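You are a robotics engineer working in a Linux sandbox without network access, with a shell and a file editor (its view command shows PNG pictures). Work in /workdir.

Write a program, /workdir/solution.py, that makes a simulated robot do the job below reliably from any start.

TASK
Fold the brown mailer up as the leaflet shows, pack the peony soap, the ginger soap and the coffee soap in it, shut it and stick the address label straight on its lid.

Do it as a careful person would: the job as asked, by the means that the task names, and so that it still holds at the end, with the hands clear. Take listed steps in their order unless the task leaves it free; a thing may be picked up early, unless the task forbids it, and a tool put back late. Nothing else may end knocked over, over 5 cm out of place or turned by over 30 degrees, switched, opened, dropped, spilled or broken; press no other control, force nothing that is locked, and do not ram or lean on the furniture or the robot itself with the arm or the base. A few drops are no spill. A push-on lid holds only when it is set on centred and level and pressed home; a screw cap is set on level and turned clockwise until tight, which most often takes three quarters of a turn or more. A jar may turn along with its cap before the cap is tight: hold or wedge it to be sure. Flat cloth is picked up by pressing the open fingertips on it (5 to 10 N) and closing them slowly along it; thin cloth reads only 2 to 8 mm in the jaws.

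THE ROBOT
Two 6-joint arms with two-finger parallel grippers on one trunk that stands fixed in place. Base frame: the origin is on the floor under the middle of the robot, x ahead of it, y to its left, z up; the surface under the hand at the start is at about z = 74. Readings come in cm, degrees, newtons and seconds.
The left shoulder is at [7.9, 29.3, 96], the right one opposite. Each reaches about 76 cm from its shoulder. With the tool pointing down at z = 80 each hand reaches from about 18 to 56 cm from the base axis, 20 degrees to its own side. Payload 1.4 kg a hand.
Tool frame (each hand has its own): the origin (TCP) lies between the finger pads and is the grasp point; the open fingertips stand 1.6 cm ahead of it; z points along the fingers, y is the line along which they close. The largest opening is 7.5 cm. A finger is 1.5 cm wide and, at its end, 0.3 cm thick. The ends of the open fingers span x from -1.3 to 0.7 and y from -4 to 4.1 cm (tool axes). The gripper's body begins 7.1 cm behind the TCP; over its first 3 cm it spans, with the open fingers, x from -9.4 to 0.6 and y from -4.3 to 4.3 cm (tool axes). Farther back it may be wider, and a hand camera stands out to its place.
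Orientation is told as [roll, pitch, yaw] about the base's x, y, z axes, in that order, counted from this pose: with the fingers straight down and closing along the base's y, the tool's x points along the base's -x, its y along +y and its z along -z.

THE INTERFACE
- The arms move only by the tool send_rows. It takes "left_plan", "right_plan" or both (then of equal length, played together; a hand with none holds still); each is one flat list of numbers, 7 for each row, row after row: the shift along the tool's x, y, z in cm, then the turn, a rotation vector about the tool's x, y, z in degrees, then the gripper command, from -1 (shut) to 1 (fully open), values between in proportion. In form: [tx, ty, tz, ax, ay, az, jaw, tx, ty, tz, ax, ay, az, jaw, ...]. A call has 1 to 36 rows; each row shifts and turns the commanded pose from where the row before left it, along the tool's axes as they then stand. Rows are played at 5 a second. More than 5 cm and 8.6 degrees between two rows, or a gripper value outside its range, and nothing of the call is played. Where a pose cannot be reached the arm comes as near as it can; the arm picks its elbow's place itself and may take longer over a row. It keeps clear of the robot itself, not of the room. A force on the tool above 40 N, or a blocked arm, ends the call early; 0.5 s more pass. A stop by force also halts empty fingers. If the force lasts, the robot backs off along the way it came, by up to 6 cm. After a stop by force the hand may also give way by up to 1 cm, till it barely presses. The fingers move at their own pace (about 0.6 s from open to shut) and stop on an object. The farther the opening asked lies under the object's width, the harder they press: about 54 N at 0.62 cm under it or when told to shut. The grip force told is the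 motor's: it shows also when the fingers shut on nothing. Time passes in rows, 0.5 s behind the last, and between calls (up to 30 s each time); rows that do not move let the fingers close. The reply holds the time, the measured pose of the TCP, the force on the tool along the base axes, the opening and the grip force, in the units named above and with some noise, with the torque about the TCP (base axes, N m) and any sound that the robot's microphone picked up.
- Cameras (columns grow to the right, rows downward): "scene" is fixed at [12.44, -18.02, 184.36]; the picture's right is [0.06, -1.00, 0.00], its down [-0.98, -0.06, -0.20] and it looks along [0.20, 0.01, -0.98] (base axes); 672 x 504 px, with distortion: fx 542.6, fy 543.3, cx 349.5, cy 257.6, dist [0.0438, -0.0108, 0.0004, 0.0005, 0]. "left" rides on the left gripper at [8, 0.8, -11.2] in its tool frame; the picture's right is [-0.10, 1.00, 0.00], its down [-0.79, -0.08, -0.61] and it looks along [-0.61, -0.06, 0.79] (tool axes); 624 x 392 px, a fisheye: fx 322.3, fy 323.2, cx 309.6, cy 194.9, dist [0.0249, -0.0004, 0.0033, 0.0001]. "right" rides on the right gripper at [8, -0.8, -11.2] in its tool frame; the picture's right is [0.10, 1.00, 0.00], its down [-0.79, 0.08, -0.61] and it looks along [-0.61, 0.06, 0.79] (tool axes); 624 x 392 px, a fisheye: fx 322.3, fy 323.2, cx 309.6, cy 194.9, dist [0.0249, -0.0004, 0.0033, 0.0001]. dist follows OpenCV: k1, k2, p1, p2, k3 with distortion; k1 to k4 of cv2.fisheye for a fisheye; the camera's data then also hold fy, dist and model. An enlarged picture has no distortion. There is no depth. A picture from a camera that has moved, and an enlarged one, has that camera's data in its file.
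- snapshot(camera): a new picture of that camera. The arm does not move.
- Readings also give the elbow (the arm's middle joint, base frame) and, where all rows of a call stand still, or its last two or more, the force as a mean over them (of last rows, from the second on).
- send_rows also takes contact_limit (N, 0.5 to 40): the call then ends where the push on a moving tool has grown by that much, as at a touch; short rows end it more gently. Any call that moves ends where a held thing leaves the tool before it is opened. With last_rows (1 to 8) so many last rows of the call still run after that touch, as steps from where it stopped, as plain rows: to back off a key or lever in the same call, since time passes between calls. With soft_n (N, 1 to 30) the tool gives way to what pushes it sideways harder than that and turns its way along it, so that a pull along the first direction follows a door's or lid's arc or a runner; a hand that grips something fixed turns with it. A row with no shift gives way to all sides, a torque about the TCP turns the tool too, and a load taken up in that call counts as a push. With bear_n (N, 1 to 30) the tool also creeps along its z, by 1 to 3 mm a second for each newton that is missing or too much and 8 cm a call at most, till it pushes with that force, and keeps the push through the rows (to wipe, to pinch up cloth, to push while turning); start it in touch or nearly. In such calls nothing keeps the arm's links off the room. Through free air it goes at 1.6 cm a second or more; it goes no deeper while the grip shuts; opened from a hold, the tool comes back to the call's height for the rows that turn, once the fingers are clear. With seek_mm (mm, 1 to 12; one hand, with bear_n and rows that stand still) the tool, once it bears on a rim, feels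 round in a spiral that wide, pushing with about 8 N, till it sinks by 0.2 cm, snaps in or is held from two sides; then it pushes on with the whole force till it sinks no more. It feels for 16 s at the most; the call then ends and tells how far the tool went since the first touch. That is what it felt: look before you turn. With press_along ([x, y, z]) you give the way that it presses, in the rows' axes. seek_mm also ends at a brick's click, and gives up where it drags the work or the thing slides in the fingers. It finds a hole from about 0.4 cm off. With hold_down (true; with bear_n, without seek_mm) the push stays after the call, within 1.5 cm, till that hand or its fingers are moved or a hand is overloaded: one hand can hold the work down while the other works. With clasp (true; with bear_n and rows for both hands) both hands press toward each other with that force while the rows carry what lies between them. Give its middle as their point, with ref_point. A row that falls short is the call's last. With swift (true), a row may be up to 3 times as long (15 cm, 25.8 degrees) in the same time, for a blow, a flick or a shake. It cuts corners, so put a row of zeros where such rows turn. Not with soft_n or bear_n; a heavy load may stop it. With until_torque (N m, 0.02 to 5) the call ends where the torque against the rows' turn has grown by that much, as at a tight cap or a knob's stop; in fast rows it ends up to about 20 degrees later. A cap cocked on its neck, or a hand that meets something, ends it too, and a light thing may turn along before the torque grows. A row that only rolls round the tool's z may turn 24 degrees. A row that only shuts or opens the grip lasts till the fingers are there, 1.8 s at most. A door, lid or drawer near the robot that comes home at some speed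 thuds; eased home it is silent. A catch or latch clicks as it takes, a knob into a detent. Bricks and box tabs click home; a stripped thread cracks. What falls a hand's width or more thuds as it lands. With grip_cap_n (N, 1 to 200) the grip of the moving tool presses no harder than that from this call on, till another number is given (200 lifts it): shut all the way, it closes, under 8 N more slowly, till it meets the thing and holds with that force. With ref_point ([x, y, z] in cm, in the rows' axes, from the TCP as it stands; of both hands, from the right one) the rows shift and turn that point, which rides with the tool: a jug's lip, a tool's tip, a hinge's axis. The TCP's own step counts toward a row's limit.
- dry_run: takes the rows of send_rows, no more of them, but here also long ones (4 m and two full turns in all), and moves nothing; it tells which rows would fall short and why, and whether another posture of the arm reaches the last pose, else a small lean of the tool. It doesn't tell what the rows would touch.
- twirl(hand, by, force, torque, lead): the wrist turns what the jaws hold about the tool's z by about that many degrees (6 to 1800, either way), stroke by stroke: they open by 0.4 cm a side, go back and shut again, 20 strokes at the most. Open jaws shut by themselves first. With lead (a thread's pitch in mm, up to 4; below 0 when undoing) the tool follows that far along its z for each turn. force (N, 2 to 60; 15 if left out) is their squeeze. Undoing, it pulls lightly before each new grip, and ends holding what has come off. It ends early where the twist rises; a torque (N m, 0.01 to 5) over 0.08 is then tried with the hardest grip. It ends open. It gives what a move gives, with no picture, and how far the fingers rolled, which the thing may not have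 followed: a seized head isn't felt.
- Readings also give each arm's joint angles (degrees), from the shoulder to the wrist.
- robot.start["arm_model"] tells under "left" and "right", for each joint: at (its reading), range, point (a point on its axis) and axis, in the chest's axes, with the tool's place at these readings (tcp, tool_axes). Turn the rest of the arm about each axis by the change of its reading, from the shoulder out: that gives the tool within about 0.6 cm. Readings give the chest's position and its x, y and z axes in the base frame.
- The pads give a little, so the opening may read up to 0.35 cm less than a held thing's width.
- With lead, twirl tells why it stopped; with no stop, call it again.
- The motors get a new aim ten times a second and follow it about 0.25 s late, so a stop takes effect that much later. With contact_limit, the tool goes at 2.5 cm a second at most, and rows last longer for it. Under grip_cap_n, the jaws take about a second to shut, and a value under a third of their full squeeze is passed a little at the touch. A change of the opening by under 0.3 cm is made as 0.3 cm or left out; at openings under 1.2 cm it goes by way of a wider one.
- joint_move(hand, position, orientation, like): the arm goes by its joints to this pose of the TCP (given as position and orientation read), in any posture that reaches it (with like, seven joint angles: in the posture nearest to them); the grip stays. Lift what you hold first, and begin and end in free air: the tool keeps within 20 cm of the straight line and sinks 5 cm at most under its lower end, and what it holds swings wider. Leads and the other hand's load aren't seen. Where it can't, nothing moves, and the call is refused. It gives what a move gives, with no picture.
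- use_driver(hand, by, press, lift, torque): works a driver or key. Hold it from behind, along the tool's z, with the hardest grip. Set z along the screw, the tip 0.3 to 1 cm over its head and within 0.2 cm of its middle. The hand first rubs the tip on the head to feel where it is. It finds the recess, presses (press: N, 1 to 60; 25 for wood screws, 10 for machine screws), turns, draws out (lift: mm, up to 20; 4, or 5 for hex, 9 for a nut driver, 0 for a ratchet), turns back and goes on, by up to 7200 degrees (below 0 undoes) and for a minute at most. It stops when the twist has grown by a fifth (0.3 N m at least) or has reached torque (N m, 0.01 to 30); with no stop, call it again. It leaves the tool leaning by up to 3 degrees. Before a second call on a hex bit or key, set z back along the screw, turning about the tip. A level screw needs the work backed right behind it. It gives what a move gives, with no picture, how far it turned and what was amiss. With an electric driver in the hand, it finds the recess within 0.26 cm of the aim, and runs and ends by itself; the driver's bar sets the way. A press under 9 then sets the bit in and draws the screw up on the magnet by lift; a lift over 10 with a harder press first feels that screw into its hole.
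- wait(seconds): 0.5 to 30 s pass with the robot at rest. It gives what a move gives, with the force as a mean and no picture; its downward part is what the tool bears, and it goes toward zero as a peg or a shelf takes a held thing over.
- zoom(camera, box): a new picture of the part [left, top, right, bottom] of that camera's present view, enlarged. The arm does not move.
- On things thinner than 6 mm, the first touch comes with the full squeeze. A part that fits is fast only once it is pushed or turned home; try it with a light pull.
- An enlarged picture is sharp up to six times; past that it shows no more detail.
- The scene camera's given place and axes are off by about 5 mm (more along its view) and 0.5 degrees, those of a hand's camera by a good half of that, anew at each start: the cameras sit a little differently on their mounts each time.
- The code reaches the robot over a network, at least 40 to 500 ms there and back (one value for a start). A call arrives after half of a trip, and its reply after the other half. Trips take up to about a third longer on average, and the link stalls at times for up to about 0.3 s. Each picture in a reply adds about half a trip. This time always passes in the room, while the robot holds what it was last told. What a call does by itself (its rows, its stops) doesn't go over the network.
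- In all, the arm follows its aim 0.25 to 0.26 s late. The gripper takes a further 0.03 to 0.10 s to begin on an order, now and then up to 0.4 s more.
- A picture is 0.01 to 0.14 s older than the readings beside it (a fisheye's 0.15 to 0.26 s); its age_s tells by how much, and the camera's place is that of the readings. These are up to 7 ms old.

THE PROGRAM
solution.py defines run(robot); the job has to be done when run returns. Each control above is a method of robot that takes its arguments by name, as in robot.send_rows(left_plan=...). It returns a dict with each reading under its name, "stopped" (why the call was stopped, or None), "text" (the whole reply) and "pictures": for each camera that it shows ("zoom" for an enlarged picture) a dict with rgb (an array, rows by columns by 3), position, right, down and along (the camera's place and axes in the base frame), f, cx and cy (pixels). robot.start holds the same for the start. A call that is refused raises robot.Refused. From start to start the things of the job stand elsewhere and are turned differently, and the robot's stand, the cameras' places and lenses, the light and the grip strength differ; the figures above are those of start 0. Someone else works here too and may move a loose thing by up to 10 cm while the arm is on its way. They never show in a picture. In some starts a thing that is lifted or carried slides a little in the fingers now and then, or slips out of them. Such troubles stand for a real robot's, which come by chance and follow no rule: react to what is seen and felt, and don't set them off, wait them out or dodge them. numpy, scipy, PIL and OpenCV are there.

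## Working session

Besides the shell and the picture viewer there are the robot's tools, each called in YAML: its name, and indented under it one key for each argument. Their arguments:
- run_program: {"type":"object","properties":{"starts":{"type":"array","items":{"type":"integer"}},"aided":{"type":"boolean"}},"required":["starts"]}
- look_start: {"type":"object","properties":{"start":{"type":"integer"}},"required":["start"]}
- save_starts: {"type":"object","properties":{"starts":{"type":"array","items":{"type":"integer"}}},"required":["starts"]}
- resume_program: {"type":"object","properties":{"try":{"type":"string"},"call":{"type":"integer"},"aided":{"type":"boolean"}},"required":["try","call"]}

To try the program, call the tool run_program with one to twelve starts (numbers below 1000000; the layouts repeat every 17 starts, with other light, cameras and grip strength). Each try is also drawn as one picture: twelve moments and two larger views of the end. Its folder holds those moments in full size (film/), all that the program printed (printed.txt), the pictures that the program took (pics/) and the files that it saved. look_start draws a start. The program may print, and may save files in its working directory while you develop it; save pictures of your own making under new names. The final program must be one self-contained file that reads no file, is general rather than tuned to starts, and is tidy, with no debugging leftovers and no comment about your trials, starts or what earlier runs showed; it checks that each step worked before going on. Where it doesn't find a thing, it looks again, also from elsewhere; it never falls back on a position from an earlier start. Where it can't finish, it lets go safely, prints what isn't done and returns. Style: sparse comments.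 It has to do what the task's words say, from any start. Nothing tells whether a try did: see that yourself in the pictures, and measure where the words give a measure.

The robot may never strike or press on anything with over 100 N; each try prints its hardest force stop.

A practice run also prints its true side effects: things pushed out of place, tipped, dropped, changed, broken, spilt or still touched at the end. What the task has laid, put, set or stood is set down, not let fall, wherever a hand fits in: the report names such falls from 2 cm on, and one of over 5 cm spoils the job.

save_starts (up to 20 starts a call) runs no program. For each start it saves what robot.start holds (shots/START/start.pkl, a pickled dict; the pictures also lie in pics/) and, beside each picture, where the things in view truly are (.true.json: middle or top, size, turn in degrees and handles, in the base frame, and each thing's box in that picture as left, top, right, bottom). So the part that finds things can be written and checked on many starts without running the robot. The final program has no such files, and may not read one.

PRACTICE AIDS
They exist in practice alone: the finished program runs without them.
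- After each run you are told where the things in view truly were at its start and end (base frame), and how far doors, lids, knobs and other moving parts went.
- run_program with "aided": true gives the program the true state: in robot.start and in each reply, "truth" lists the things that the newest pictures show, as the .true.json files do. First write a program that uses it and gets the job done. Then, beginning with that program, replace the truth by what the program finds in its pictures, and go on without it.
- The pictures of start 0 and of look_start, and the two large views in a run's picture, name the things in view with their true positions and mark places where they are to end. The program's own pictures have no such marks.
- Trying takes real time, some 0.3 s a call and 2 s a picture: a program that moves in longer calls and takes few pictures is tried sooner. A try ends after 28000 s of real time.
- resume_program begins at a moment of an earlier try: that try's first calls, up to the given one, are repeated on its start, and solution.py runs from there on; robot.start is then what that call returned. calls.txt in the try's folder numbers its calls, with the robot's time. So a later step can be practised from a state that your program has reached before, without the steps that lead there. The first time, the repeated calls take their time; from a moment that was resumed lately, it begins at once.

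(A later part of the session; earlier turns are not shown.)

```bash
cd /workdir && cat src/h_job.py src/j_fold.py
```

```text
def facing(along, closing):
    """Tool axes for fingers that point along one direction and close along another."""
    z = unit(along)
    y = unit(closing - z * dot(z, np.asarray(closing, float)))
    return np.column_stack([np.cross(y, z), y, z])


def tilted(yaw=0.0, lean=0.0, toward=0.0):
    """Tool axes: fingers down, turned by yaw, then leant so that they point toward a compass direction."""
    return rot(rot(EZ, toward) @ -EY, lean) @ rot(EZ, yaw) @ TOOL_DOWN


def tip_of(T, opening, finger):
    """Where a fingertip (1 or -1 along the tool's y, 0 for the middle) is."""
    return apply(T, (0.3, finger * (opening / 2 + 0.12) if finger else 0, 1.6))


def touch(place, R, opening=None, finger=0, force=(0, 0, 0), torque=(0, 0, 0)):
    """The step that puts a fingertip at a place."""
    tip = tip_of(np.eye(4), opening, finger)
    return Step(pose(np.asarray(place, float) - R @ tip, R), opening, force, tip, torque)


def own(hand, name):
    """A panel's name, given its name in the mirror image that the hand's steps are written in."""
    return re.sub("left|right", lambda m: hand if m.group() == "left" else OTHER[hand], name)


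class Job:
    def __init__(self, robot):
        self.robot = robot
        self.arms = Arms(robot)
        self.track = Tracker(self.arms)
        self.scene = Camera(robot.start["pictures"]["scene"])

    @property
    def place(self):
        return self.track.place

    @property
    def angles(self):
        return self.track.angles

    def picture(self, source):
        if source in HANDS:
            return View(source, self.robot.snapshot(camera=source)["pictures"][source], self.arms)
        uv = self.scene.project(apply(self.place, box_corners((-14, 28), (-26, 26), (0, 16))))
        low, high = np.clip([uv.min(axis=0), uv.max(axis=0)], 0, self.scene.size).astype(int).tolist()
        return View(source, self.robot.zoom(camera="scene", box=low + high)["pictures"]["zoom"], self.arms)

    def look(self, *sources, shapes=()):
        views = [self.picture(source) for source in sources]
        self.found = self.track.fit(views, shapes)
        return views

    def measure(self, hand, name, angles, *sources):
        """Looks for a crease's angle. The name is the one in the hand's mirror image."""
        name = own(hand, name)
        self.look(*sources, shapes=[{name: a} for a in angles])
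        return self.angles[name]

    def move(self, paths, **options):
        """Moves hands by steps in the mailer's frame. They are written for the left hand and mirrored for the right."""
        paths = {h: [step.mirrored(SIDE[h]) for step in as_steps(p)] for h, p in paths.items()}
        return self.arms.move(paths, self.place, **options)

    def at(self, hand):
        return Step(inv(self.place) @ self.arms[hand].at).mirrored(SIDE[hand]).T

    def step(self, hand):
        """The hand's last step, as steps are written."""
        return self.arms[hand].step.placed(inv(self.place)).mirrored(SIDE[hand])

    def tip(self, hand, finger=0):
        return tip_of(self.at(hand), self.arms[hand].width, finger)

    def angles_for(self, hand):
        """The creases' angles as they are in the mirror image that the hand's steps are written in."""
        return {name: self.angles[own(hand, name)] for name in CREASES}

    def travel(self, goals, height=9.0):
        """Moves hands over the mailer, with the fingertips at least this high on the way."""
        paths = {}
        for hand, goal in goals.items():
            here = Step(self.at(hand), self.arms[hand].step.opening)
            up = [lifted(s, EZ * max(0, height + 1.6 - s.T[2, 3])) for s in (here, goal)]
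            paths[hand] = up + [goal]
        self.move(paths, rest=2)

    def margin(self, hand, path):
        return min(self.arms[hand].margin(self.place @ step.mirrored(SIDE[hand]).T) for step in as_steps(path))

    def choose(self, hand, options, path):
        """The first option whose path the arm follows with ease, or else the one it follows best."""
        return max(options, key=lambda option: min(7.0, self.margin(hand, path(option))))


CREASE_LENGTH = {"front": 21, "back": 21, "lid": 19.5, "tuck": 18.4, "side": 11.6, "wing": 10.5, "ear": 6.25}


def set_by(angle):
    """The angle to which a crease springs back after being bent so far."""
    return max(0.0, 0.6 * (angle - 15))


def resistance(kind, angle, rest):
    """The torque (N cm) that holds a crease at an angle, given the angle at which it rests."""
    peak = max(angle, max(rest, 0) / 0.6 + 15)
    share = max(0.0, angle - set_by(peak)) / (peak - set_by(peak))
    return CREASE_LENGTH[kind] * np.interp(peak, (30, 55), (3.2, 1.7)) * share


def sweep(start, end, step=10):
    return np.linspace(start, end, int(np.ceil(abs(end - start) / step)) + 1)


def lifted(step, by, opening=None):
    return Step(shifted(step.T, by), step.opening if opening is None else opening)


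def pushing(frame, edge, outward, R, finger, depth, force=0.0, away=None, opening=5.0):
    """The step in which a finger lies against the outer face of a panel, depth inside a point of its edge.

    While the panel is still low the finger also bears on that edge, to carry it by friction.
    """
    edge = apply(frame, (*edge, CARD / 2))
    along, push = frame[:3, :3] @ vec(*outward, 0), frame[:3, 2]
    slant = min(0, wrap(atan2(R[:, 2] @ push, -R[:, 2] @ along) - 60) + 60)
    down, side = push * sin(slant) - along * cos(slant), push * cos(slant) + along * sin(slant)
    away = max(-1.0, slant / 35) if away is None else away
    tip = edge + min(depth, (edge[2] - 0.6) / max(0.1, -down[2]) if slant else depth) * down - (0.25 + away) * side
    return touch(tip, R, opening, finger, force * push - along * (force > 0) * np.interp(slant, (-35, -10), (2.5 + 0.5 * force, 0)))


def land(job, steps):
    """Brings hands down gently until they press as their steps say."""
    job.move({h: [lifted(s, 1.5 * EZ), lifted(s, 0.8 * EZ)] for h, s in steps.items()}, speed=8, rest=1)
    job.arms.settle(*steps)
    job.move({h: [lifted(s, z * EZ) for z in (0.4, 0.1, -0.2)] + [lifted(s, 0).toward(s, x) for x in (0.3, 0.6, 1)]
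              for h, s in steps.items()})


def hold_base(job, hand, x, y, R, opening):
    step = touch((x, y, CARD), R, opening, force=(0, 0, -22))
    job.travel({hand: lifted(step, 3 * EZ)})
    land(job, {hand: step})


def pry(job, hand, name, kind, hinge, outward, length, postures, angle, enough, twice=False):
    """Clamps a flap between a fingertip in its crease and one beyond its edge and rolls it up, till it stays up enough."""
    hinge, outward = vec(*hinge, CARD), vec(*outward, 0)
    axis, inner = np.cross(outward, EZ), -np.sign(postures[0][:, 1] @ outward)
    clamp = max(13, 1.9 * resistance(kind, 15, 0) / length)
    press = -0.9 * clamp * EZ

    def rolled(R, a, opening=None):
        step = touch(hinge, rot(axis, a - 2) @ R, opening or length - 0.3, inner, press)
        step.opening -= 0 if opening else 0.3 + min(a / 10, 1)
        return step

    R = job.choose(hand, postures, lambda R: rolled(R, angle))
    turns = [a for a in (0, 0, 1, 2, 4, 7, *sweep(10, angle, 5)) if job.margin(hand, rolled(R, a)) > 2]
    down = touch(hinge - 0.35 * outward, rot(axis, -2.3) @ R, min(OPEN, length + 1.2), inner)
    rest = job.angles[own(hand, name)]
    for _ in range(5):
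        if rest > enough:
            return
        job.travel({hand: lifted(down, (2.5 + length * sin(rest)) * EZ)})
        job.look(hand)
        land(job, {hand: Step(down.T, down.opening, (0, 0, -12))})
        job.move({hand: Step(down.T, length - 0.4, (0, 0, -12))}, rest=5, grip_cap_n=20)
        S(job, 'clamp', [hand], inner)
        job.move({hand: [rolled(R, a) for a in turns]}, grip_cap_n=clamp)
        S(job, 'rolled', [hand], inner)
        if twice and rest < 8:
            again = [rolled(R, a, OPEN) for a in (turns[-1], turns[-1], 3)] + [rolled(R, a) for a in (3, 3, 3, *turns[4:])]
            job.move({hand: again})
            S(job, 'again', [hand], inner)
        free = touch(hinge + 0.3 * EZ, rot(axis, turns[-1] - 2) @ R, OPEN, inner)
        job.move({hand: [free, touch(hinge + 2 * EZ, rot(axis, 25) @ R, OPEN, inner), lifted(down, 7 * EZ, OPEN)]},
                 rest=2, grip_cap_n=200)
        job.track.may_have_moved(0.4, 1.5)
        rest = job.measure(hand, name, np.arange(0, 46, 3), hand)
    if rest < enough:
        raise Failed(f"the {own(hand, name)} flap would not lift")


def pry_side(job, hand):
    pry(job, hand, "left inner", "side", (0, INNER_Y), (0, 1), INNER_END - INNER_Y, [tilted(0, a, 0) for a in (10, 18, 26)], 60, 18)


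def pry_back_ear(job, hand):
    pry(job, hand, "left back ear", "ear", (8.6, EAR_Y), (0, 1), EAR_END - EAR_Y, [tilted(0, a, 0) for a in (15, 22, 28)], 55, 14)


def pry_front(job, hand):
    pry(job, hand, "front", "front", (-HALF_X, 6), (-1, 0), WALL, [tilted(-90, a, -90) for a in (12, 20, 27)], 48, 17, True)


def push_over(job, hand, name, kind, edge, outward, R, angle, depth):
    """Folds a raised flap over with the shut fingers, while the other hand holds the blank."""
    angles = job.angles_for(hand)
    rest = angles[name]
    lever = np.subtract(edge, PANELS[name][1]) @ outward - depth
    finger = np.sign(R[:, 1] @ vec(*outward, 0))

    def step(a, force=0.0, away=None):
        return pushing(fold({**angles, name: a})[name], edge, outward, R, finger, depth, force, away)

    def bracing(push):
        brace = hold.placed(np.eye(4))
        brace.load[:2] -= 0.8 * push.load[:2] * (1, -1)
        return brace

    hold = job.step(OTHER[hand])
    start = step(rest, away=0.8)
    job.travel({hand: lifted(start, 4 * EZ)})
    job.move({hand: lifted(start, 0.2 * EZ)}, speed=8, rest=1)
    job.arms.settle(hand)
    angles_on_way = (rest, rest, *sweep(rest, max(rest, 60), 5), *sweep(max(rest, 60) + 10, angle))
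    arc = [step(a, 0.1 + resistance(kind, a, rest) / np.interp(a, (65, 120), (lever + depth, lever))) for a in angles_on_way]
    job.move({hand: arc, OTHER[hand]: [bracing(s) for s in arc]}, speed=8, rest=1)
    S(job, 'over', [hand], finger)
    job.move({hand: [step(angle + 4, x * resistance(kind, angle, rest) / lever) for x in (1.8, 2.6, 3.3)]}, rest=1)
    S(job, 'more', [hand], finger)
    back = [step(a, resistance(kind, a, set_by(angle)) / lever, 0.0) for a in sweep(angle, set_by(angle), 15)]
    clear = step(set_by(angle) - 8, away=1.0)
    job.move({hand: back + [clear, lifted(clear, 5 * EZ)]}, speed=12)


def fold_back_ear(job, hand):
    hold_base(job, OTHER[hand], 1, 5.5, tilted(0, 5, 0), 5)
    push_over(job, hand, "left back ear", "ear", (8.7, EAR_END), (0, 1), tilted(0, 30, -50), 168, 1.6)


def fold_front(job, hand):
    hold_base(job, OTHER[hand], 3.8, 5.5, tilted(0, 5, 0), OPEN)
    lean = np.interp(job.place[0, 3], (38, 43), (20, 30))
    push_over(job, hand, "front", "front", (-HALF_X - WALL, 6.5), (-1, 0), rot(EY, -lean) @ tilted(-90, 27, -90), 170, 1.8)


def on_front(angle, y, height, force=(0, 0, 0), opening=0.0, lean=20):
    """The step that has the front wall between the fingertips, at a height along the wall."""
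    wall = fold({"front": angle})["front"]
    return touch(apply(wall, (-HALF_X - height, y, CARD / 2)), rot(EY, angle - 90) @ tilted(-90, lean, -90), opening, force=force)


def hold_front(job, hand, y=5.5):
    rest = job.angles["front"]
    job.travel({hand: on_front(rest, y, 9, opening=3)})
    job.move({hand: on_front(rest, y, 4.3, opening=3)}, speed=10, rest=1)
    job.arms.grip({hand: 0})
    job.move({hand: on_front(88, y, 4.3, (0, 0, -10))}, speed=5, rest=1)


def let_go_front(job, hand, y=5.5):
    rest = job.angles["front"]
    job.move({hand: [on_front(rest, y, 4.3), on_front(rest, y, 4.3, opening=3), on_front(rest, y, 9, opening=3)]}, speed=12)


def fold_front_ear(job, hand):
    """Swings an ear of the standing front wall inward, while the other hand holds that wall."""
    R = tilted(0, 12, -90)
    rest = job.angles_for(hand)["left front ear"]

    def step(a, force=0.0, away=0.0):
        ear = fold({"front": 88, "left front ear": a})["left front ear"]
        behind = np.interp(a, (-45, 0, 40, 90), (3.0, 2.4, 1.7, 0.45)) + away
        return touch(apply(ear, (-HALF_X - 3.8, EAR_Y + 3.4, CARD / 2 - behind)), R, 0, force=force * ear[:3, 2])

    start = step(rest, away=1.0)
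    job.travel({hand: lifted(start, 5 * EZ)})
    job.move({hand: start}, speed=10, rest=1)
    job.move({hand: [step(a, resistance("ear", a, rest) / 3.0) for a in sweep(rest, 172)]}, speed=8, rest=1)
    S(job, 'over')
    back = [step(a, resistance("ear", a, 93) / 3.4) for a in sweep(170, 93, 15)]
    clear = step(85, away=0.8)
    job.move({hand: back + [clear, lifted(clear, 5 * EZ)]}, speed=12)


PARK = touch((2, 16, 13), tilted(-80, 22, -85), OPEN)


def stand_back(job, *hands):
    job.travel(dict.fromkeys(hands, PARK))
    job.track.may_have_moved(0.5, 2)


def stand_front(job):
    """Bends the front wall right over, so that it springs back to upright."""
    def shape(a):
        return {"front": a, **{h + " front ear": np.interp(a, (65, 90), (0, -45)) for h in HANDS}}

    for _ in range(4):
        if job.angles["front"] < 60:
            pry_front(job, "left")
        job.travel({"left": touch((-12, 8, 9), tilted(-90, 25, -90), 0)})
        fold_front(job, "left")
        stand_back(job, *HANDS)
        job.look(*HANDS, shapes=[shape(a) for a in np.arange(0, 100, 4)])
        S(job, 'front', [])
        if job.angles["front"] > 72:
            return
    raise Failed("the front wall would not stand up")


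def turn_in_front_ear(job, hand):
    for _ in range(3):
        hold_front(job, OTHER[hand])
        fold_front_ear(job, hand)
        let_go_front(job, OTHER[hand])
        stand_back(job, *HANDS)
        if job.measure(hand, "left front ear", np.arange(-52, 100, 6), hand) > 78:
            return
    raise Failed(f"the {hand} front ear would not stay in")


def turn_in_back_ear(job, hand):
    for _ in range(3):
        pry_back_ear(job, hand)
        fold_back_ear(job, hand)
        stand_back(job, *HANDS)
        if job.measure(hand, "left back ear", np.arange(0, 100, 4), hand) > 78:
            return
    raise Failed(f"the {hand} back ear would not stay in")


def on_back_ear(start, angle, opening=0.0, press=0.0, lean=3.0):
    """The step that has a standing back ear between the fingers: taken at one angle of the back wall, turned to another."""
    R = tilted(0, lean, 0)
    middle = apply(fold({"back": start, "left back ear": 90})["left back ear"], (HALF_X + 3.3, EAR_Y + 2.8, CARD / 2))
    hinge = vec(HALF_X, EAR_Y, CARD / 2)
    T = turn_about(hinge, -EY, angle - start) @ touch(middle - 0.5 * R[:, 2], R).T
    torque = resistance("back", angle, 0) if press else 0
    return Step(T, opening, -press * EZ, apply(inv(T), hinge), -torque * EY)


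def raise_back(job):
    """Lifts the back wall by its ears, hand over hand. The right hand goes on holding it, and with it the blank."""
    stages = [("right", 0, 29), ("left", 29, 58), ("right", 58, 87)]
    job.travel({h: lifted(on_back_ear(a, a, 3.5), 5 * EZ) for h, a, _ in stages[:2]})
    for k, (hand, start, end) in enumerate(stages):
        job.move({hand: [lifted(on_back_ear(start, start, 3.5), 5 * EZ), on_back_ear(start, start, 3.5)]}, speed=12, rest=1)
        job.arms.settle(hand)
        job.arms.grip({hand: 0})
        if k:
            free = on_back_ear(stages[k - 1][1], start, 3.5)
            job.move({hand: [on_back_ear(start, start, press=17)] * 3,
                      OTHER[hand]: [free, free, free, Step(free.T @ pose((0, 0, -5)), 3.5)]}, speed=12)
            S(job, 'over', [hand])
        job.move({hand: [on_back_ear(start, a, press=17) for a in (start, *sweep(start, end, 6))]}, rest=1)
        S(job, 'raised', [hand])
    job.track.expect({"back": 87}, 5)


def at_side(y, z, tilt, lean, opening, force=(0, 0)):
    """The step with the inner fingertip at a place in the box's cross-section."""
    return touch((0.3 + (lean - 12) / 16, y, z), rot(EX, -tilt) @ tilted(0, lean, 0), opening, -1, (0, *force))


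def astride_side(z, opening, press=0.0):
    """The step with a side wall between the fingers, leant so far that the palm reaches the wall's top."""
    return Step(at_side(10.5 - opening / 2, z, 0, 46, opening).T, opening, -press * EZ, (0.4, 0, -7))


def roll_side(job, hand):
    """Carries a side wall up, rolls its inner wall over the ears and presses on the top till the tabs click."""
    low = min(2.0, 0.3 + 3.3 * sin(job.angles[hand + " inner"]))
    start = at_side(25.1, low, 45, 12, 0)
    job.travel({hand: lifted(start, 0.7 * EY + 5 * EZ)})
    job.move({hand: [lifted(start, 0.7 * EY + 2 * EZ), start]}, speed=8, rest=1)
    job.arms.settle(hand)
    job.move({hand: [at_side(23.2, low, 45, 12, 0), at_side(19.9, 1.7, 45, 12, 0)]}, speed=6, rest=1)
    arc = []
    for a in sweep(14, 104, 6):
        reach = np.interp(a, (14, 50, 104), (9.2, 8.9, 8.3))
        lean, opening = np.interp(a, (14, 85), (12, 38)), np.interp(a, (35, 75), (0, 4.5))
        arc.append(at_side(HALF_Y + reach * cos(a), 0.14 + reach * sin(a), 45, lean, opening,
                           resistance("side", a - 8, 0) / 10 * vec(-sin(a), cos(a))))
    job.move({hand: arc}, speed=8, rest=1)
    S(job, 'arc', [hand], -1)
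    job.move({hand: [at_side(6.9, 8.0, 35, 39, 4.9, (-2, -3)), at_side(6.2, 6.1, 15, 41, 5.0, (-2, -4)),
                     at_side(6.7, 4.3, 5, 44, 4.4, (-2, -3))]}, speed=5, rest=1)
    S(job, 'roll', [hand], -1)
    job.arms.sounds = ""
    job.move({hand: [at_side(8.0, 3.2, 0, 46, 3.0, (-2, -3)), astride_side(2.6, 1.5, 1), astride_side(2.0, 1.3, 5)]}, speed=5)
    S(job, 'roll', [hand], -1)


def lock_side(job, hand):
    """Sets the inner wall's tabs over their slots, without pinching, and presses on the top till they click."""
    for opening, press in ((1.0, 29), (1.05, 30), (0.97, 31), (1.0, 32), (1.09, 32)):
        job.move({hand: [astride_side(1.7, 1.4, 8)] * 2 + [astride_side(1.7, opening, x) for x in (8, 8, 8, 14, 20, 25, press)]}, rest=2)
        S(job, 'press', [hand], -1);tab(job, hand)
        job.move({hand: [astride_side(1.7, 1.35, x) for x in (press, press, press, 20, 8)]})
        S(job, 'release', [hand], -1);tab(job, hand)
        if job.arms.sounds.count("click") >= 2:
            break
    else:
        raise Failed(f"the {hand} side did not lock")
    job.move({hand: astride_side(1.7, 1.35, 3)}, rest=1)
    job.track.expect({hand + part: 90 for part in (" outer", " top", " inner", " front ear", " back ear")}, 0.3)
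    job.track.expect({"front": 89.5, "back": 89.5}, 1)


def let_go(job, hands, opening=3.5, by=8 * EZ):
    steps = {h: Step(job.at(h), opening) for h in hands}
    job.move({h: [step, step, lifted(step, by)] for h, step in steps.items()}, speed=14)


def carry_box(job, hand, place):
    """Slides the mailer to a new place by the side wall that is between the fingers."""
    job.move({hand: Step(job.at(hand), 0)}, rest=3)
    held = Step(job.at(hand), 0)
    job.track.place = place
    job.move({hand: held}, speed=10, spin=20, rest=1)
    job.move({hand: Step(held.T, 0, -12 * EZ, (0.4, 0, -4))}, rest=1)
    job.track.place = job.arms[hand].at @ inv(held.mirrored(SIDE[hand]).T)
    job.track.place = on_table(*job.place[:2, 3], heading(job.place))
    job.track.may_have_moved(0.8, 3)
```

```bash
cd /workdir && cat src/l_shut.py dev.py exp/h.py
```

```text
UPRIGHT = {"back": 90}


def on_wing(angle, opening, torque=0.0, force=0.0):
    """The step that has a wing of the upright lid between the fingers."""
    crease = apply(fold(UPRIGHT)["lid"], (18.4, WING_Y, CARD / 2))
    T = turn_about(crease, EZ, angle) @ touch(crease + 2.2 * EY + 0.5 * EZ, tilted(-90, 55, -90)).T
    return Step(T, opening, force * EX, apply(inv(T), crease), torque * EZ)


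def astride_wing(angle, rest, away=0.0):
    """The step with one finger behind the lid and the tip of the other on a wing's outer face."""
    wing = fold({**UPRIGHT, "left wing": angle})["left wing"]
    tip = apply(wing, (17.6, WING_Y + 3.4, -0.1 - away))
    opening = HALF_X + CARD / 2 + np.interp(angle, (118, 150), (1.4, -0.1)) - tip[0] - 0.12
    push = wing[:3, 2] * (0, 1, 0) * resistance("wing", angle, rest) / 3.6
    return touch(tip, tilted(-90, 68, -90), max(0.0, opening), -1, push)


def both(path):
    return dict.fromkeys(HANDS, path)


def backed(step, by, opening=None):
    return lifted(step, -by * step.T[:3, 2], opening)


def holding(job, hand, force=(0, 0, 0)):
    """The step in which a hand stays shut where it is and exerts a force."""
    return Step(job.step(hand).T, 0, force)


def fold_wing(job, hand):
    """Turns a wing in by a pinch, then squeezes it flat on the lid, which the other hand holds."""
    job.move({hand: [backed(on_wing(0, 3.5), 5), on_wing(0, 3.5)]}, speed=10, rest=1)
    job.arms.settle(hand)
    job.arms.grip({hand: 0})
    rest = set_by(122)
    turn = [(a, resistance("wing", a, 0)) for a in sweep(0, 132, 7)]
    turn += [(a, resistance("wing", a, rest)) for a in sweep(122, rest, 8)]
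    job.move({hand: [on_wing(a, 0, torque, torque / 19.5) for a, torque in turn],
              OTHER[hand]: [holding(job, OTHER[hand], (-torque / 19.5, 0, -8)) for _, torque in turn]})
    S(job, 'turned')
    free, start = on_wing(rest, 3.0), astride_wing(rest, rest, 0.8)
    job.move({hand: [free, free, backed(free, 6), lifted(start, 2 * EY + 3 * EZ), start]}, speed=12, rest=1)
    job.arms.settle(hand)
    S(job, 'start', HANDS, -1)
    for part in (sweep(rest, 90, 8), sweep(98, 130, 8), sweep(135, 178, 8)):
        arc = [astride_wing(a, rest) for a in part]
        job.move({hand: arc, OTHER[hand]: [holding(job, OTHER[hand], step.load[:3] - 8 * EZ) for step in arc]}, rest=2)
        S(job, 'swept', HANDS, -1)


def fold_wings(job):
    """Bends both wings right over, so that they stay square to the lid."""
    job.travel(both(backed(on_wing(0, 3.5), 6)), height=15)
    across = lifted(astride_wing(178, 178), 1.8 * EY, 3.5)
    job.move({"right": across}, speed=10, rest=1)
    job.arms.settle("right")
    job.arms.grip({"right": 0})
    fold_wing(job, "left")
    job.move({"left": holding(job, "left"), "right": [holding(job, "right"), across]})
    fold_wing(job, "right")
    job.move({"right": holding(job, "right", -8 * EZ), "left": off_wing()}, speed=12)
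    job.track.expect({"left wing": 96, "right wing": 172}, 4)


def off_wing():
    clear = astride_wing(88, 92, 1.0)
    return [astride_wing(a, 92) for a in sweep(170, 90, 10)] + [clear, lifted(clear, 2 * EY + 2 * EZ), touch((3, 14, 19), tilted(-90, 48, -90), 5)]


def on_tuck(angle, opening, rest=None):
    """The step that has the tuck flap of the upright lid between the fingers."""
    crease = apply(fold(UPRIGHT)["lid"], (TUCK_X, 0.5, CARD / 2))
    T = turn_about(crease, -EY, angle) @ touch(crease + 1.8 * EZ, tilted(-90, 42, -90)).T
    if rest is None:
        return Step(T, opening)
    torque = resistance("tuck", angle, rest)
    return Step(T, opening, (0, 0, -4), apply(inv(T), crease), -torque * EY)


def start_tuck(job, hand):
    """Bends the tuck flap forward by a pinch, as far as the wrist goes."""
    turns = [a for a in sweep(0, 80, 2) if job.margin(hand, on_tuck(a, 0)) > 15]
    start = on_tuck(0, 5)
    job.travel({hand: lifted(start, 12 * EY + EZ)}, height=18)
    job.move({hand: start}, speed=12, rest=1)
    job.arms.settle(hand)
    job.arms.grip({hand: 0})
    job.move({hand: [on_tuck(a, 0, 0) for a in (0, *sweep(0, turns[-1], 6))]}, rest=1)
    S(job, 'turned', [hand])
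    rest = set_by(turns[-1] - 4)
    free = on_tuck(rest, 3.5)
    job.move({hand: [on_tuck(a, 0, rest) for a in sweep(turns[-1], rest, 8)] + [free, free, backed(free, 7.5)]}, speed=12)
    job.track.expect({"tuck": rest, "lid": 0}, 5)


def astride_corner(lid, tuck, lean, slack=0.0, away=0.0, force=(0, 0, 0)):
    """The step with one fingertip on the tuck flap and the other behind the lid, either side of their crease."""
    frames = fold({**UPRIGHT, "lid": lid, "tuck": tuck})
    tip = apply(frames["tuck"], (TUCK_X + 3.6, 1, -0.1 - away))
    opening = apply(inv(frames["lid"]), tip)[2] / cos(lid - lean) - 0.12 + slack
    return touch(tip, rot(EY, -lean) @ tilted(-90, 40, -90), opening, -1, force)


def on_lid(lid, lean, opening, press):
    tip = apply(fold({**UPRIGHT, "lid": lid})["lid"], (TUCK_X - 3.3, 1, 0))
    return touch(tip, rot(EY, -lean) @ tilted(-90, 40, -90), opening, 1, -press * EZ)


def behind_box(push=0.0):
    return touch((HALF_X + 0.5, 1.5, 4.5), rot(EZ, -10) @ rot(EY, 14) @ tilted(-90, 50, -90), 5, -1, -push * EX)


def take_corner(job, hand):
    """Squeezes the tuck flap in, with the other finger behind the lid."""
    rest, lid, bent = job.angles["tuck"], job.angles["lid"], 116
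    start = astride_corner(lid, rest, 5, 2.5, 1.4)
    job.move({hand: [lifted(start, 3 * EZ + 4 * EY), start]}, speed=10, rest=1)
    job.arms.settle(hand)
    S(job, 'start', [hand], -1)
    for part in np.array_split(sweep(rest, bent, 5), 5):
        arc = [astride_corner(lid + t / 30, t, np.interp(t, (rest, 100), (5, -12)), np.interp(t, (95, bent), (2, 0)),
                              force=vec(-cos(min(t, 90)), 0, -sin(t)) * resistance("tuck", t, rest) / 4.2) for t in part]
        job.move({hand: arc, OTHER[hand]: [holding(job, OTHER[hand], (-step.load[0], 0, -4)) for step in arc]}, rest=1)
        S(job, f't{part[-1]:.0f}', HANDS, -1)
    job.move({OTHER[hand]: off_wing()}, speed=12)
    S(job, 'corner', [hand], -1)


def lower_lid(job, hand):
    """Brings the tuck flap down inside the front wall and presses the lid home."""
    def lowered(a):
        radial, ahead = vec(-sin(a + 18), 0, cos(a + 18)), vec(-cos(a + 18), 0, -sin(a + 18))
        force = np.interp(a, (4, 15), (1, 2.3)) * ahead - np.interp(a, (22, 50), (7, 6)) * radial
        return astride_corner(a, 116, max(-12, a - 34), np.interp(a, (15, 30), (0, -0.3)), force=force)

    other = OTHER[hand]
    job.move({hand: [lowered(a) for a in sweep(6, 28, 4)]})
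    job.move({other: [touch((8.5, 15, 14), tilted(-90, 50, -90), 5, -1), lifted(behind_box(), vec(2, 6, 2)), lifted(behind_box(), EX), behind_box()]}, speed=15, rest=1)
    S(job, 'stop', [other])
    for part in (sweep(28, 44, 4), sweep(48, 56, 4), sweep(60, 66, 4)):
        arc = [lowered(a) for a in part]
        job.move({hand: arc, other: [behind_box(max(0, step.load[0] - 1)) for step in arc]})
        S(job, f'low{part[-1]:.0f}', HANDS, -1)
    job.move({hand: [on_lid(70, 25, 5.4, 4), on_lid(72, 15, 6.8, 5)], other: [behind_box(), lifted(behind_box(), 1.5 * EX)]}, rest=1)
    S(job, 'opened', [hand], 1)
    job.move({hand: [on_lid(a, 12, 7.2, 7) for a in sweep(76, 90, 4)] + [on_lid(92, 12, 7.2, 12)]}, rest=2)
    S(job, 'pressed', [hand], 1)
    job.move({hand: [on_lid(90, 12, 7.2, 3), lifted(on_lid(90, 12, 7.2, 0), 7 * EZ)]}, speed=10)
    job.track.expect({"tuck": 90, "lid": 90, "left wing": 90, "right wing": 90}, 3)
# development helpers (not part of the final program)
import pickle, time as _time, json as _json, os as _os
np.set_printoptions(precision=2, suppress=True, linewidth=200)
LONG={'left front ear':'left front ear','right front ear':'right front ear','left back ear':'left back ear','right back ear':'right back ear','left outer wall':'left outer','right outer wall':'right outer','left wall top':'left top','right wall top':'right top','left inner wall':'left inner','right inner wall':'right inner','front wall':'front','back wall':'back','lid':'lid','tuck flap':'tuck','left lid wing':'left wing','right lid wing':'right wing'}
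def short(n): return ''.join(w[0] for w in n.split()) if ' ' in n else n[0].upper()
def truth_of(reply): return {t['name']:t for t in reply.get('truth',[]) or []}
def true_angles(reply): return {LONG[n[13:]]:t['now'] for n,t in truth_of(reply).items() if n[13:] in LONG and 'now' in t}
def true_box(reply):
    t=truth_of(reply).get('brown mailer')
    if not t: return None
    B=on_table(*t['centre'][:2],t['yaw']+90)
    ax=[np.cross(t2['axis'],EZ) if n[13:]=='front wall' else None for n,t2 in truth_of(reply).items() if n[13:]=='front wall']
    return B
def fmt_angles(a): return ' '.join(f'{short(k)}{v:.0f}' for k,v in sorted(a.items()) if abs(v)>=.5)
def notes_of(r): return ' '.join('|'+l[:170] for l in r.get('text','').split('\n') if l.strip() and not l.startswith(('time','left_','right_','chest','left joints','right joints','stops so far')))
def overlay(view,path=None,arms=None):
    im=np.ascontiguousarray(view.camera.rgb.copy())
    if view.hidden is not None:
        cs,_=cv2.findContours(view.hidden,cv2.RETR_LIST,cv2.CHAIN_APPROX_NONE);cv2.drawContours(im,cs,-1,(255,0,255),1)
    im=cv2.resize(im,None,fx=2,fy=2,interpolation=cv2.INTER_CUBIC)
    for uv,n,d,w in zip(*getattr(view,'last',[])):
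        c=(0,255,0) if w>.2 and abs(d)<1.5 else (255,0,0)
        cv2.circle(im,tuple(np.int32((uv*2+.5)*8)),12,c,-1,cv2.LINE_AA,3)
    if path: cv2.imwrite(path,im[...,::-1])
    return im
class _P(pickle.Pickler):
    def persistent_id(s,o): return o.__name__ if isinstance(o,type) and globals().get(o.__name__) is o and o.__name__!='Rotation' else None
class _U(pickle.Unpickler):
    def persistent_load(s,n): return globals()[n]
def dump(o,p):
    with open(p,'wb') as f: _P(f).dump(o)
def load(p): return _U(open(p,'rb')).load()

class Counted:
    def __init__(s,r,n=0): s.r=r;s.n=n;s.start=r.start;s.Refused=r.Refused;s.truth=r.start.get('truth');s.known={}
    def __getattr__(s,k):
        def f(**kw):
            s.n+=1;rep=getattr(s.r,k)(**kw)
            if 'truth' in rep: s.truth=rep['truth']
            return rep
        return f
def tru(J): return {'truth':J.robot.truth}
def ckpt(J,name):
    r=J.robot;J.robot=J.arms.robot=None;J.arms.reply={k:v for k,v in J.arms.reply.items() if k!='pictures'};J.ncalls=r.n
    dump(J.__dict__,f'ck_{name}.pkl');J.robot=J.arms.robot=r;print(f'== {name} call {r.n}',flush=True)
def begin(robot):
    if not _os.path.exists('/workdir/resume.txt'): return Job(Counted(robot)),False
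    J=Job.__new__(Job);J.__dict__.update(load('/workdir/runs/'+open('/workdir/resume.txt').read().strip()))
    J.robot=J.arms.robot=Counted(robot,J.ncalls)
    for a in J.arms.arm.values():
        if a.trim.ndim==1: a.trim=np.zeros((2,6));a.step=Step(a.__dict__.pop('goal'),a.jaw)
    return J,True
def S(J,tag,hands=HANDS,finger=0):
    out=[tag]
    for h in hands:
        A=J.arms[h];s=SIDE[h];T=J.at(h);G=Step(inv(J.place)@A.goal).mirrored(s).T
        tip=vec(.3,finger*(A.width/2+.12),1.6);tg=vec(.3,finger*(A.step.opening/2+.12),1.6)
        out.append(f"{h[0]}{apply(T,tip).round(1)} e{(apply(T,tg)-apply(G,tg)).round(1)}{twist_between(G,T)[3:].round()} x{(J.place[:3,:3].T@A.exerted(tip*(1,s,1))*(1,s,1)).round()} w{A.width:.1f}"+(f" g{J.arms.reply[h+'_gripper_force']:.0f}" if J.arms.reply.get(h+'_gripper_force',0)>2 else ''))
    t=truth_of(tru(J)).get('brown mailer')
    if t:
        D=inv(J.place)@on_table(*t['centre'][:2],t['yaw']+90)
        out.append(f"M{D[:2,3].round(1)} {heading(D):.0f}"+(f" tilt{t['tilt']} z{t['centre'][2]}" if t['tilt'] or t['centre'][2]>74.25 else ''))
    print(re.sub(r'\s+',' ',' '.join(out)),fmt_angles({k:v for k,v in true_angles(tru(J)).items() if abs(v-SHOWN.get(k,0))>1.5}),notes_of(J.arms.reply),flush=True)
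    SHOWN.update({k:v for k,v in true_angles(tru(J)).items() if abs(v-SHOWN.get(k,0))>1.5})
SHOWN={}
_look=Job.look
def logged_look(J,*sources,tag='',shapes=()):
    raw={};pic=View.__init__
    def grab(s,source,picture,arms): raw[source]=picture;pic(s,source,picture,arms)
    View.__init__=grab;views=[J.picture(s) for s in sources];View.__init__=pic
    r=J.arms.robot;J.arms.robot=None;J.arms.reply={k:v for k,v in J.arms.reply.items() if k!='pictures'}
    dump(dict(track=J.track,raw=raw,truth=r.truth,tag=tag,shapes=shapes),f'look_{r.n:03d}.pkl');J.arms.robot=r
    J.found=J.track.fit(views,shapes);ta=true_angles(tru(J))
    print(f'  look{r.n} {tag}',np.sum(list(J.found.values()),0),J.place[:2,3],'%.1f'%heading(J.place),' '.join(f'{short(k)}{J.angles[k]:.0f}/{v:.0f}' for k,v in ta.items() if abs(v-J.angles[k])>2.5),flush=True)
    return views
Job.look=logged_look
def cheat(J,sigma=1.5):
    J.track.expect(true_angles(tru(J)),sigma)
def calibrate(J):
    J.track.place=true_box(J.robot.start)
    J.arms.move({h:shifted(J.arms[h].goal,EZ*2) for h in HANDS})
    V=[]
    for yaw,lean,x,y,z in ((-80,15,0,17,12),(-20,10,-1,14,11),(-110,30,2,13,10)):
        J.move({h:touch((x,y,z),tilted(yaw,lean,-60)) for h in HANDS},rest=3,spin=40)
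        V+=J.look(*HANDS)
    for h in HANDS: J.track.fit_mount(h,[v for v in V if v.source==h])
    J.look(*HANDS)

_corr=Arm.correct
VERB=[0]
def corr(s):
    if VERB[0]: print('   settle',s.name[0],'%.2f'%s.miss(),s.kin.solve(s.reading_for(s.goal,0.))[0]-(s.q-s.PLAY*s.push()),s.way)
    _corr(s)
Arm.correct=corr
LOG=[]
_note=Arms.note
def note(s,reply):
    _note(s,reply)
    LOG.append({h:dict(aim=s[h].aim,read=s[h].read,goal=s[h].goal,way=s[h].way,f=reply[h+'_wrist_force'],t=reply[h+'_torque'],q=reply[h+'_joint angles'],w=s[h].width) for h in HANDS})
    LOG[-1]['text']=notes_of(reply)
    if reply.get('stopped') or 'as far as' in reply['text']: print('  !!',s.robot.n,notes_of(reply),flush=True)
    pickle.dump(LOG,open('log.pkl','wb'))
Arms.note=note
def allang(J,tag,srcs=('scene','left','right')):
    a={}
    for s in srcs:
        J.robot.snapshot(camera=s);a.update(true_angles(tru(J)))
    print('   ',tag,' '.join(f'{short(k)}{v:.1f}' for k,v in sorted(a.items())),flush=True)
def tab(J,hand):
    a=true_angles(tru(J));k=[hand+x for x in(' outer',' top',' inner')]
    if all(x in a for x in k):
        p=apply(fold({'left'+x[len(hand):]:a[x] for x in k})['left inner'],(0,INNER_END,CARD/2));print('      tab %.2f %.2f'%(p[1],p[2]),[a[x] for x in k],flush=True)
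```

```bash
cd /workdir && ls -t exp | head -40; for f in e12 e25 e30 e36 e37; do echo "#### $f"; cat exp/$f.py; done
```

```text
e38.py
e37.py
e36.py
e35.py
e34.py
e33.py
e32.py
e30.py
e31.py
e29.py
h.py
e28.py
e27.py
e26.py
e25.py
e24.py
e23.py
e22.py
e21.py
e20.py
e19.py
e18.py
e17.py
e16.py
e14.py
e15.py
e13.py
e12.py
e11.py
e9.py
e10.py
e8.py
e7.py
e6.py
e5.py
e4.py
e3.py
e2.py
e1.py
#### e12
def drag(J,target):
    R=tilted(0,10,-70);Y=14
    for _ in range(3):
        D=inv(J.place)@target
        if norm(D[:2,3])<.7 and abs(heading(D))<1.5: break
        J.move({h:touch((0,Y,1.5),R,0) for h in HANDS},rest=1)
        J.move({h:[touch((0,Y,.3),R,0),touch((0,Y,.3),R,0,force=(0,0,-5))] for h in HANDS},speed=4,rest=1);S(J,'down')
        n=int(max(norm(D[:2,3])/3,abs(heading(D))/8))+2;start=J.place
        for s in [*np.arange(1,n+1)/n,1]:
            B=blend(start,target,s);paths={}
            for h in HANDS:
                step=touch((0,Y,.3),R,0).mirrored(SIDE[h]).placed(B)
                v=(apply(step.T,(.3,0,1.6))-apply(J.arms[h].at,(.3,0,1.6)))*(1,1,0)
                f=max(2,J.arms[h].exerted()@unit(v))*v/max(norm(v),.4)
                paths[h]=Step(step.T,0,f+(0,0,-5))
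            J.arms.move(paths,speed=6,spin=20,rest=1);J.track.place=B;S(J,'drag')
        tips=[apply(J.arms[h].at,(.3,0,1.6)) for h in HANDS]
        J.track.place=on_table(*np.mean(tips,0)[:2],atan2(*(tips[0]-tips[1])[1::-1])-90)
        J.move({h:[touch((0,Y,.3),R,0),touch((0,12,10),R,7.5)] for h in HANDS},rest=2)
        J.track.may_have_moved(1,4);J.look(*HANDS)
def run(robot):
    J,resumed=begin(robot)
    if not resumed: calibrate(J);ckpt(J,'cal')
    drag(J,on_table(39,-1.5,0));J.look(*HANDS);S(J,'end');ckpt(J,'placed')
#### e25
def sides(J):
    raise_back(J)
    J.travel({'left':touch((-1,19,11),tilted(-30,27,-40),0)})
    J.track.may_have_moved(.4,1.5);J.look('left');S(J,'alone',['right'])
    if 'DRY' not in globals() and true_angles(tru(J)).get('back',85)<70: raise Failed('back')
    roll_side(J,'left')
    let_go(J,['right'],by=vec(-4,0,7))
    J.travel({'right':touch((-3,19,11),tilted(-30,27,-40),0)})
    carry_box(J,'left',J.place@pose((0,10,0)))
    J.look('right');S(J,'carried')
    roll_side(J,'right')
    let_go(J,['right']);J.move({'right':touch((-3,17,12),tilted(-30,27,-40),7.5)})
    carry_box(J,'left',J.place@pose((0,-6,0)))
    let_go(J,['left'])
    J.travel({h:touch((-3,17,12),tilted(-30,27,-40),7.5) for h in HANDS})
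    J.track.may_have_moved(.6,2);J.look(*HANDS);S(J,'box',[])
def lid(J):
    fold_wings(J)
    J.move({h:touch((-2,20,17),tilted(-70,50,-60),7.5) for h in HANDS},rest=3)
    J.track.may_have_moved(1,3);J.look(*HANDS);S(J,'wings',[])
    ckpt(J,'wings')
    start_tuck(J,'left')
    J.track.may_have_moved(1,3);J.look('right');S(J,'tuck',[]);cheat(J)
    shut_lid(J,'left')
    J.arms.wait(2);J.track.may_have_moved(1,3);J.look(*HANDS);S(J,'shut',[])
    ckpt(J,'shut')
def run(robot):
    J,resumed=begin(robot)
    J.travel({'right':PARK})
    pry_front(J,'left')
    for h in HANDS:
        pry_back_ear(J,h)
        pry_side(J,h)
        J.travel({h:PARK})
    ckpt(J,'pried')
    stand_front(J)
    for h in HANDS: turn_in_front_ear(J,h);S(J,'fear',[])
    for h in HANDS: turn_in_back_ear(J,h);S(J,'bear',[])
    ckpt(J,'ears')
    sides(J)
    ckpt(J,'box')
    lid(J)
#### e30
def sides(J):
    J.robot.snapshot(camera='scene');lock_side(J,'left');ckpt(J,'left')
    let_go(J,['right'],by=vec(-4,0,7))
    J.travel({'right':touch((-3,19,11),tilted(-30,27,-40),0)})
    carry_box(J,'left',J.place@pose((0,10,0)))
    J.look('right');S(J,'carried')
    roll_side(J,'right');lock_side(J,'right')
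    let_go(J,['right']);J.move({'right':touch((-3,17,12),tilted(-30,27,-40),7.5)})
    carry_box(J,'left',J.place@pose((0,-6,0)))
    let_go(J,['left'])
    J.travel({h:touch((-3,17,12),tilted(-30,27,-40),7.5) for h in HANDS})
    J.track.may_have_moved(.6,2);J.look(*HANDS);S(J,'box',[])
def lid(J):
    fold_wings(J)
    J.move({h:touch((-2,20,17),tilted(-70,50,-60),7.5) for h in HANDS},rest=3)
    J.track.may_have_moved(1,3);J.look(*HANDS);S(J,'wings',[])
    ckpt(J,'wings')
    start_tuck(J,'left')
    J.track.may_have_moved(1,3);J.look('right');S(J,'tuck',[]);cheat(J)
    shut_lid(J,'left')
    J.arms.wait(2);J.track.may_have_moved(1,3);J.look(*HANDS);S(J,'shut',[])
    ckpt(J,'shut')
def run(robot):
    J,resumed=begin(robot)
    sides(J)
    ckpt(J,'box')
    lid(J)
#### e36
def on_label(back=0.0,opening=0.0,up=0.0):
    R=rot(EZ,32)@tilted(0,66,-90)
    return touch(vec(-1.9,2.3,up)-back*unit(R[:,2]*(1,1,0.4)),R,opening)
def LT(J,tag):
    t=truth_of(tru(J)).get('address label');A=J.arms['left']
    print(tag,t and {k:v for k,v in t.items() if k in('centre','yaw','tilt','foot_top_z','size')},tip_of(A.at,A.width,0),'w',A.width,'x',A.exerted().round(),notes_of(J.arms.reply),flush=True)
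def see(J,hand,L,spread=vec(2,2,.5,1.5,1.5,8)):
    v=J.picture(hand);v.camera.T=J.track.camera_pose(v)[0];v.mask_robot(J.arms,30)
    T,f=fit_label(v,L,spread);print('  see',hand,T[:3,3],rotvec(T[:3,:3]),f);return T
def run(robot):
    J,resumed=begin(robot)
    L=shifted(on_table(38.6,-40,4),7.6*EZ)
    J.arms.move({'right':touch((34,-52,100),tilted(20,30,0),7.5)},rest=1)
    J.arms.move({'left':[lifted(on_label(12,3),vec(4,14,10)),on_label(6,3,3)]},L,rest=3)
    if not globals().get('DRY'): L=see(J,'left',L)
    J.arms.move({'left':on_label(3,3,.3)},L,rest=2,speed=8);J.arms.settle('left')
    if not globals().get('DRY'): L=see(J,'left',L,vec(1,1,.5,1.5,1.5,3))
    J.arms.move({'left':on_label(0,3)},L,rest=2,speed=6);J.arms.settle('left')
    J.robot.snapshot(camera='left');LT(J,'at');J.L=L
    ckpt(J,'atlabel')
    J.arms.grip({'left':0});LT(J,'pinch');J.robot.zoom(camera='scene',box=[370,330,490,430])
    for b,u in ((0,1),(0.3,2.5),(1,5)):
        J.arms.move({'left':on_label(b,0,u)},L,rest=2,speed=4);LT(J,'up');J.robot.snapshot(camera='left')
    J.robot.zoom(camera='scene',box=[350,300,490,430])
    ckpt(J,'label')
#### e37
def on_label(back=0.0,opening=0.0,up=0.0,lean=66):
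    R=rot(EZ,32)@tilted(0,lean,-90)
    return touch(vec(-1.9,2.3,up)-back*unit(R[:,2]*(1,1,0)),R,opening)
def LT(J,tag):
    t=truth_of(tru(J)).get('address label');A=J.arms['left']
    print(tag,t and (apply(inv(J.place),t['centre']).round(1),t['yaw']+90-round(heading(J.place),1),t['tilt'],t['foot_top_z']),apply(inv(J.place),tip_of(A.at,A.width,0)),'w',A.width,'x',A.exerted().round(),notes_of(J.arms.reply),flush=True)
def run(robot):
    J,resumed=begin(robot)
    G=J.place@pose((0,-1,6.9))
    J.arms.move({'left':on_label(1,0,9)},J.L,speed=8)
    J.arms.move({'left':on_label(-1,0,9)},G,speed=15,rest=2)
    R=tilted(90,20,90)
    J.arms.move({'right':touch((1,-9,9),R,3.5)},G,rest=2)
    J.look('right');G=J.place@pose((0,-1,6.9));LT(J,'over')
    ckpt(J,'over')
    for u in (5.5,4,2.5,1.5,0.7):
        J.arms.move({'left':on_label(-(8.3-np.sqrt(8.3**2-min(u,4.3)**2))*.8,0,u)},G,speed=4,rest=2);LT(J,f'u{u}')
        if u in(4,0.7): J.robot.snapshot(camera='right')
    J.robot.snapshot(camera='left')
    p=touch((0.3,-2.5,0),R,3.2,force=-6*EZ)
    J.arms.move({'right':[lifted(p,3*EZ),lifted(p,.7*EZ)]},G,rest=1,speed=8)
    J.arms.move({'right':[lifted(p,0*EZ),p]},G,rest=2);LT(J,'held');S(J,'r',['right'])
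    ckpt(J,'held')
    J.arms.move({'left':on_label(0,1.4,1.3)},G,rest=3);LT(J,'open');J.robot.snapshot(camera='left')
    for b in (1,2,4):
        J.arms.move({'left':on_label(b,1.4,1.3)},G,rest=2,speed=3);LT(J,f'b{b}');J.robot.snapshot(camera='right')
    J.arms.move({'left':on_label(7,1.4,6),'right':[lifted(p,.5*EZ),lifted(p,vec(0,-5,8))]},G,rest=2,speed=8)
    J.robot.snapshot(camera='right');J.robot.snapshot(camera='left');LT(J,'end');S(J,'e',[])
    ckpt(J,'stuck')
```

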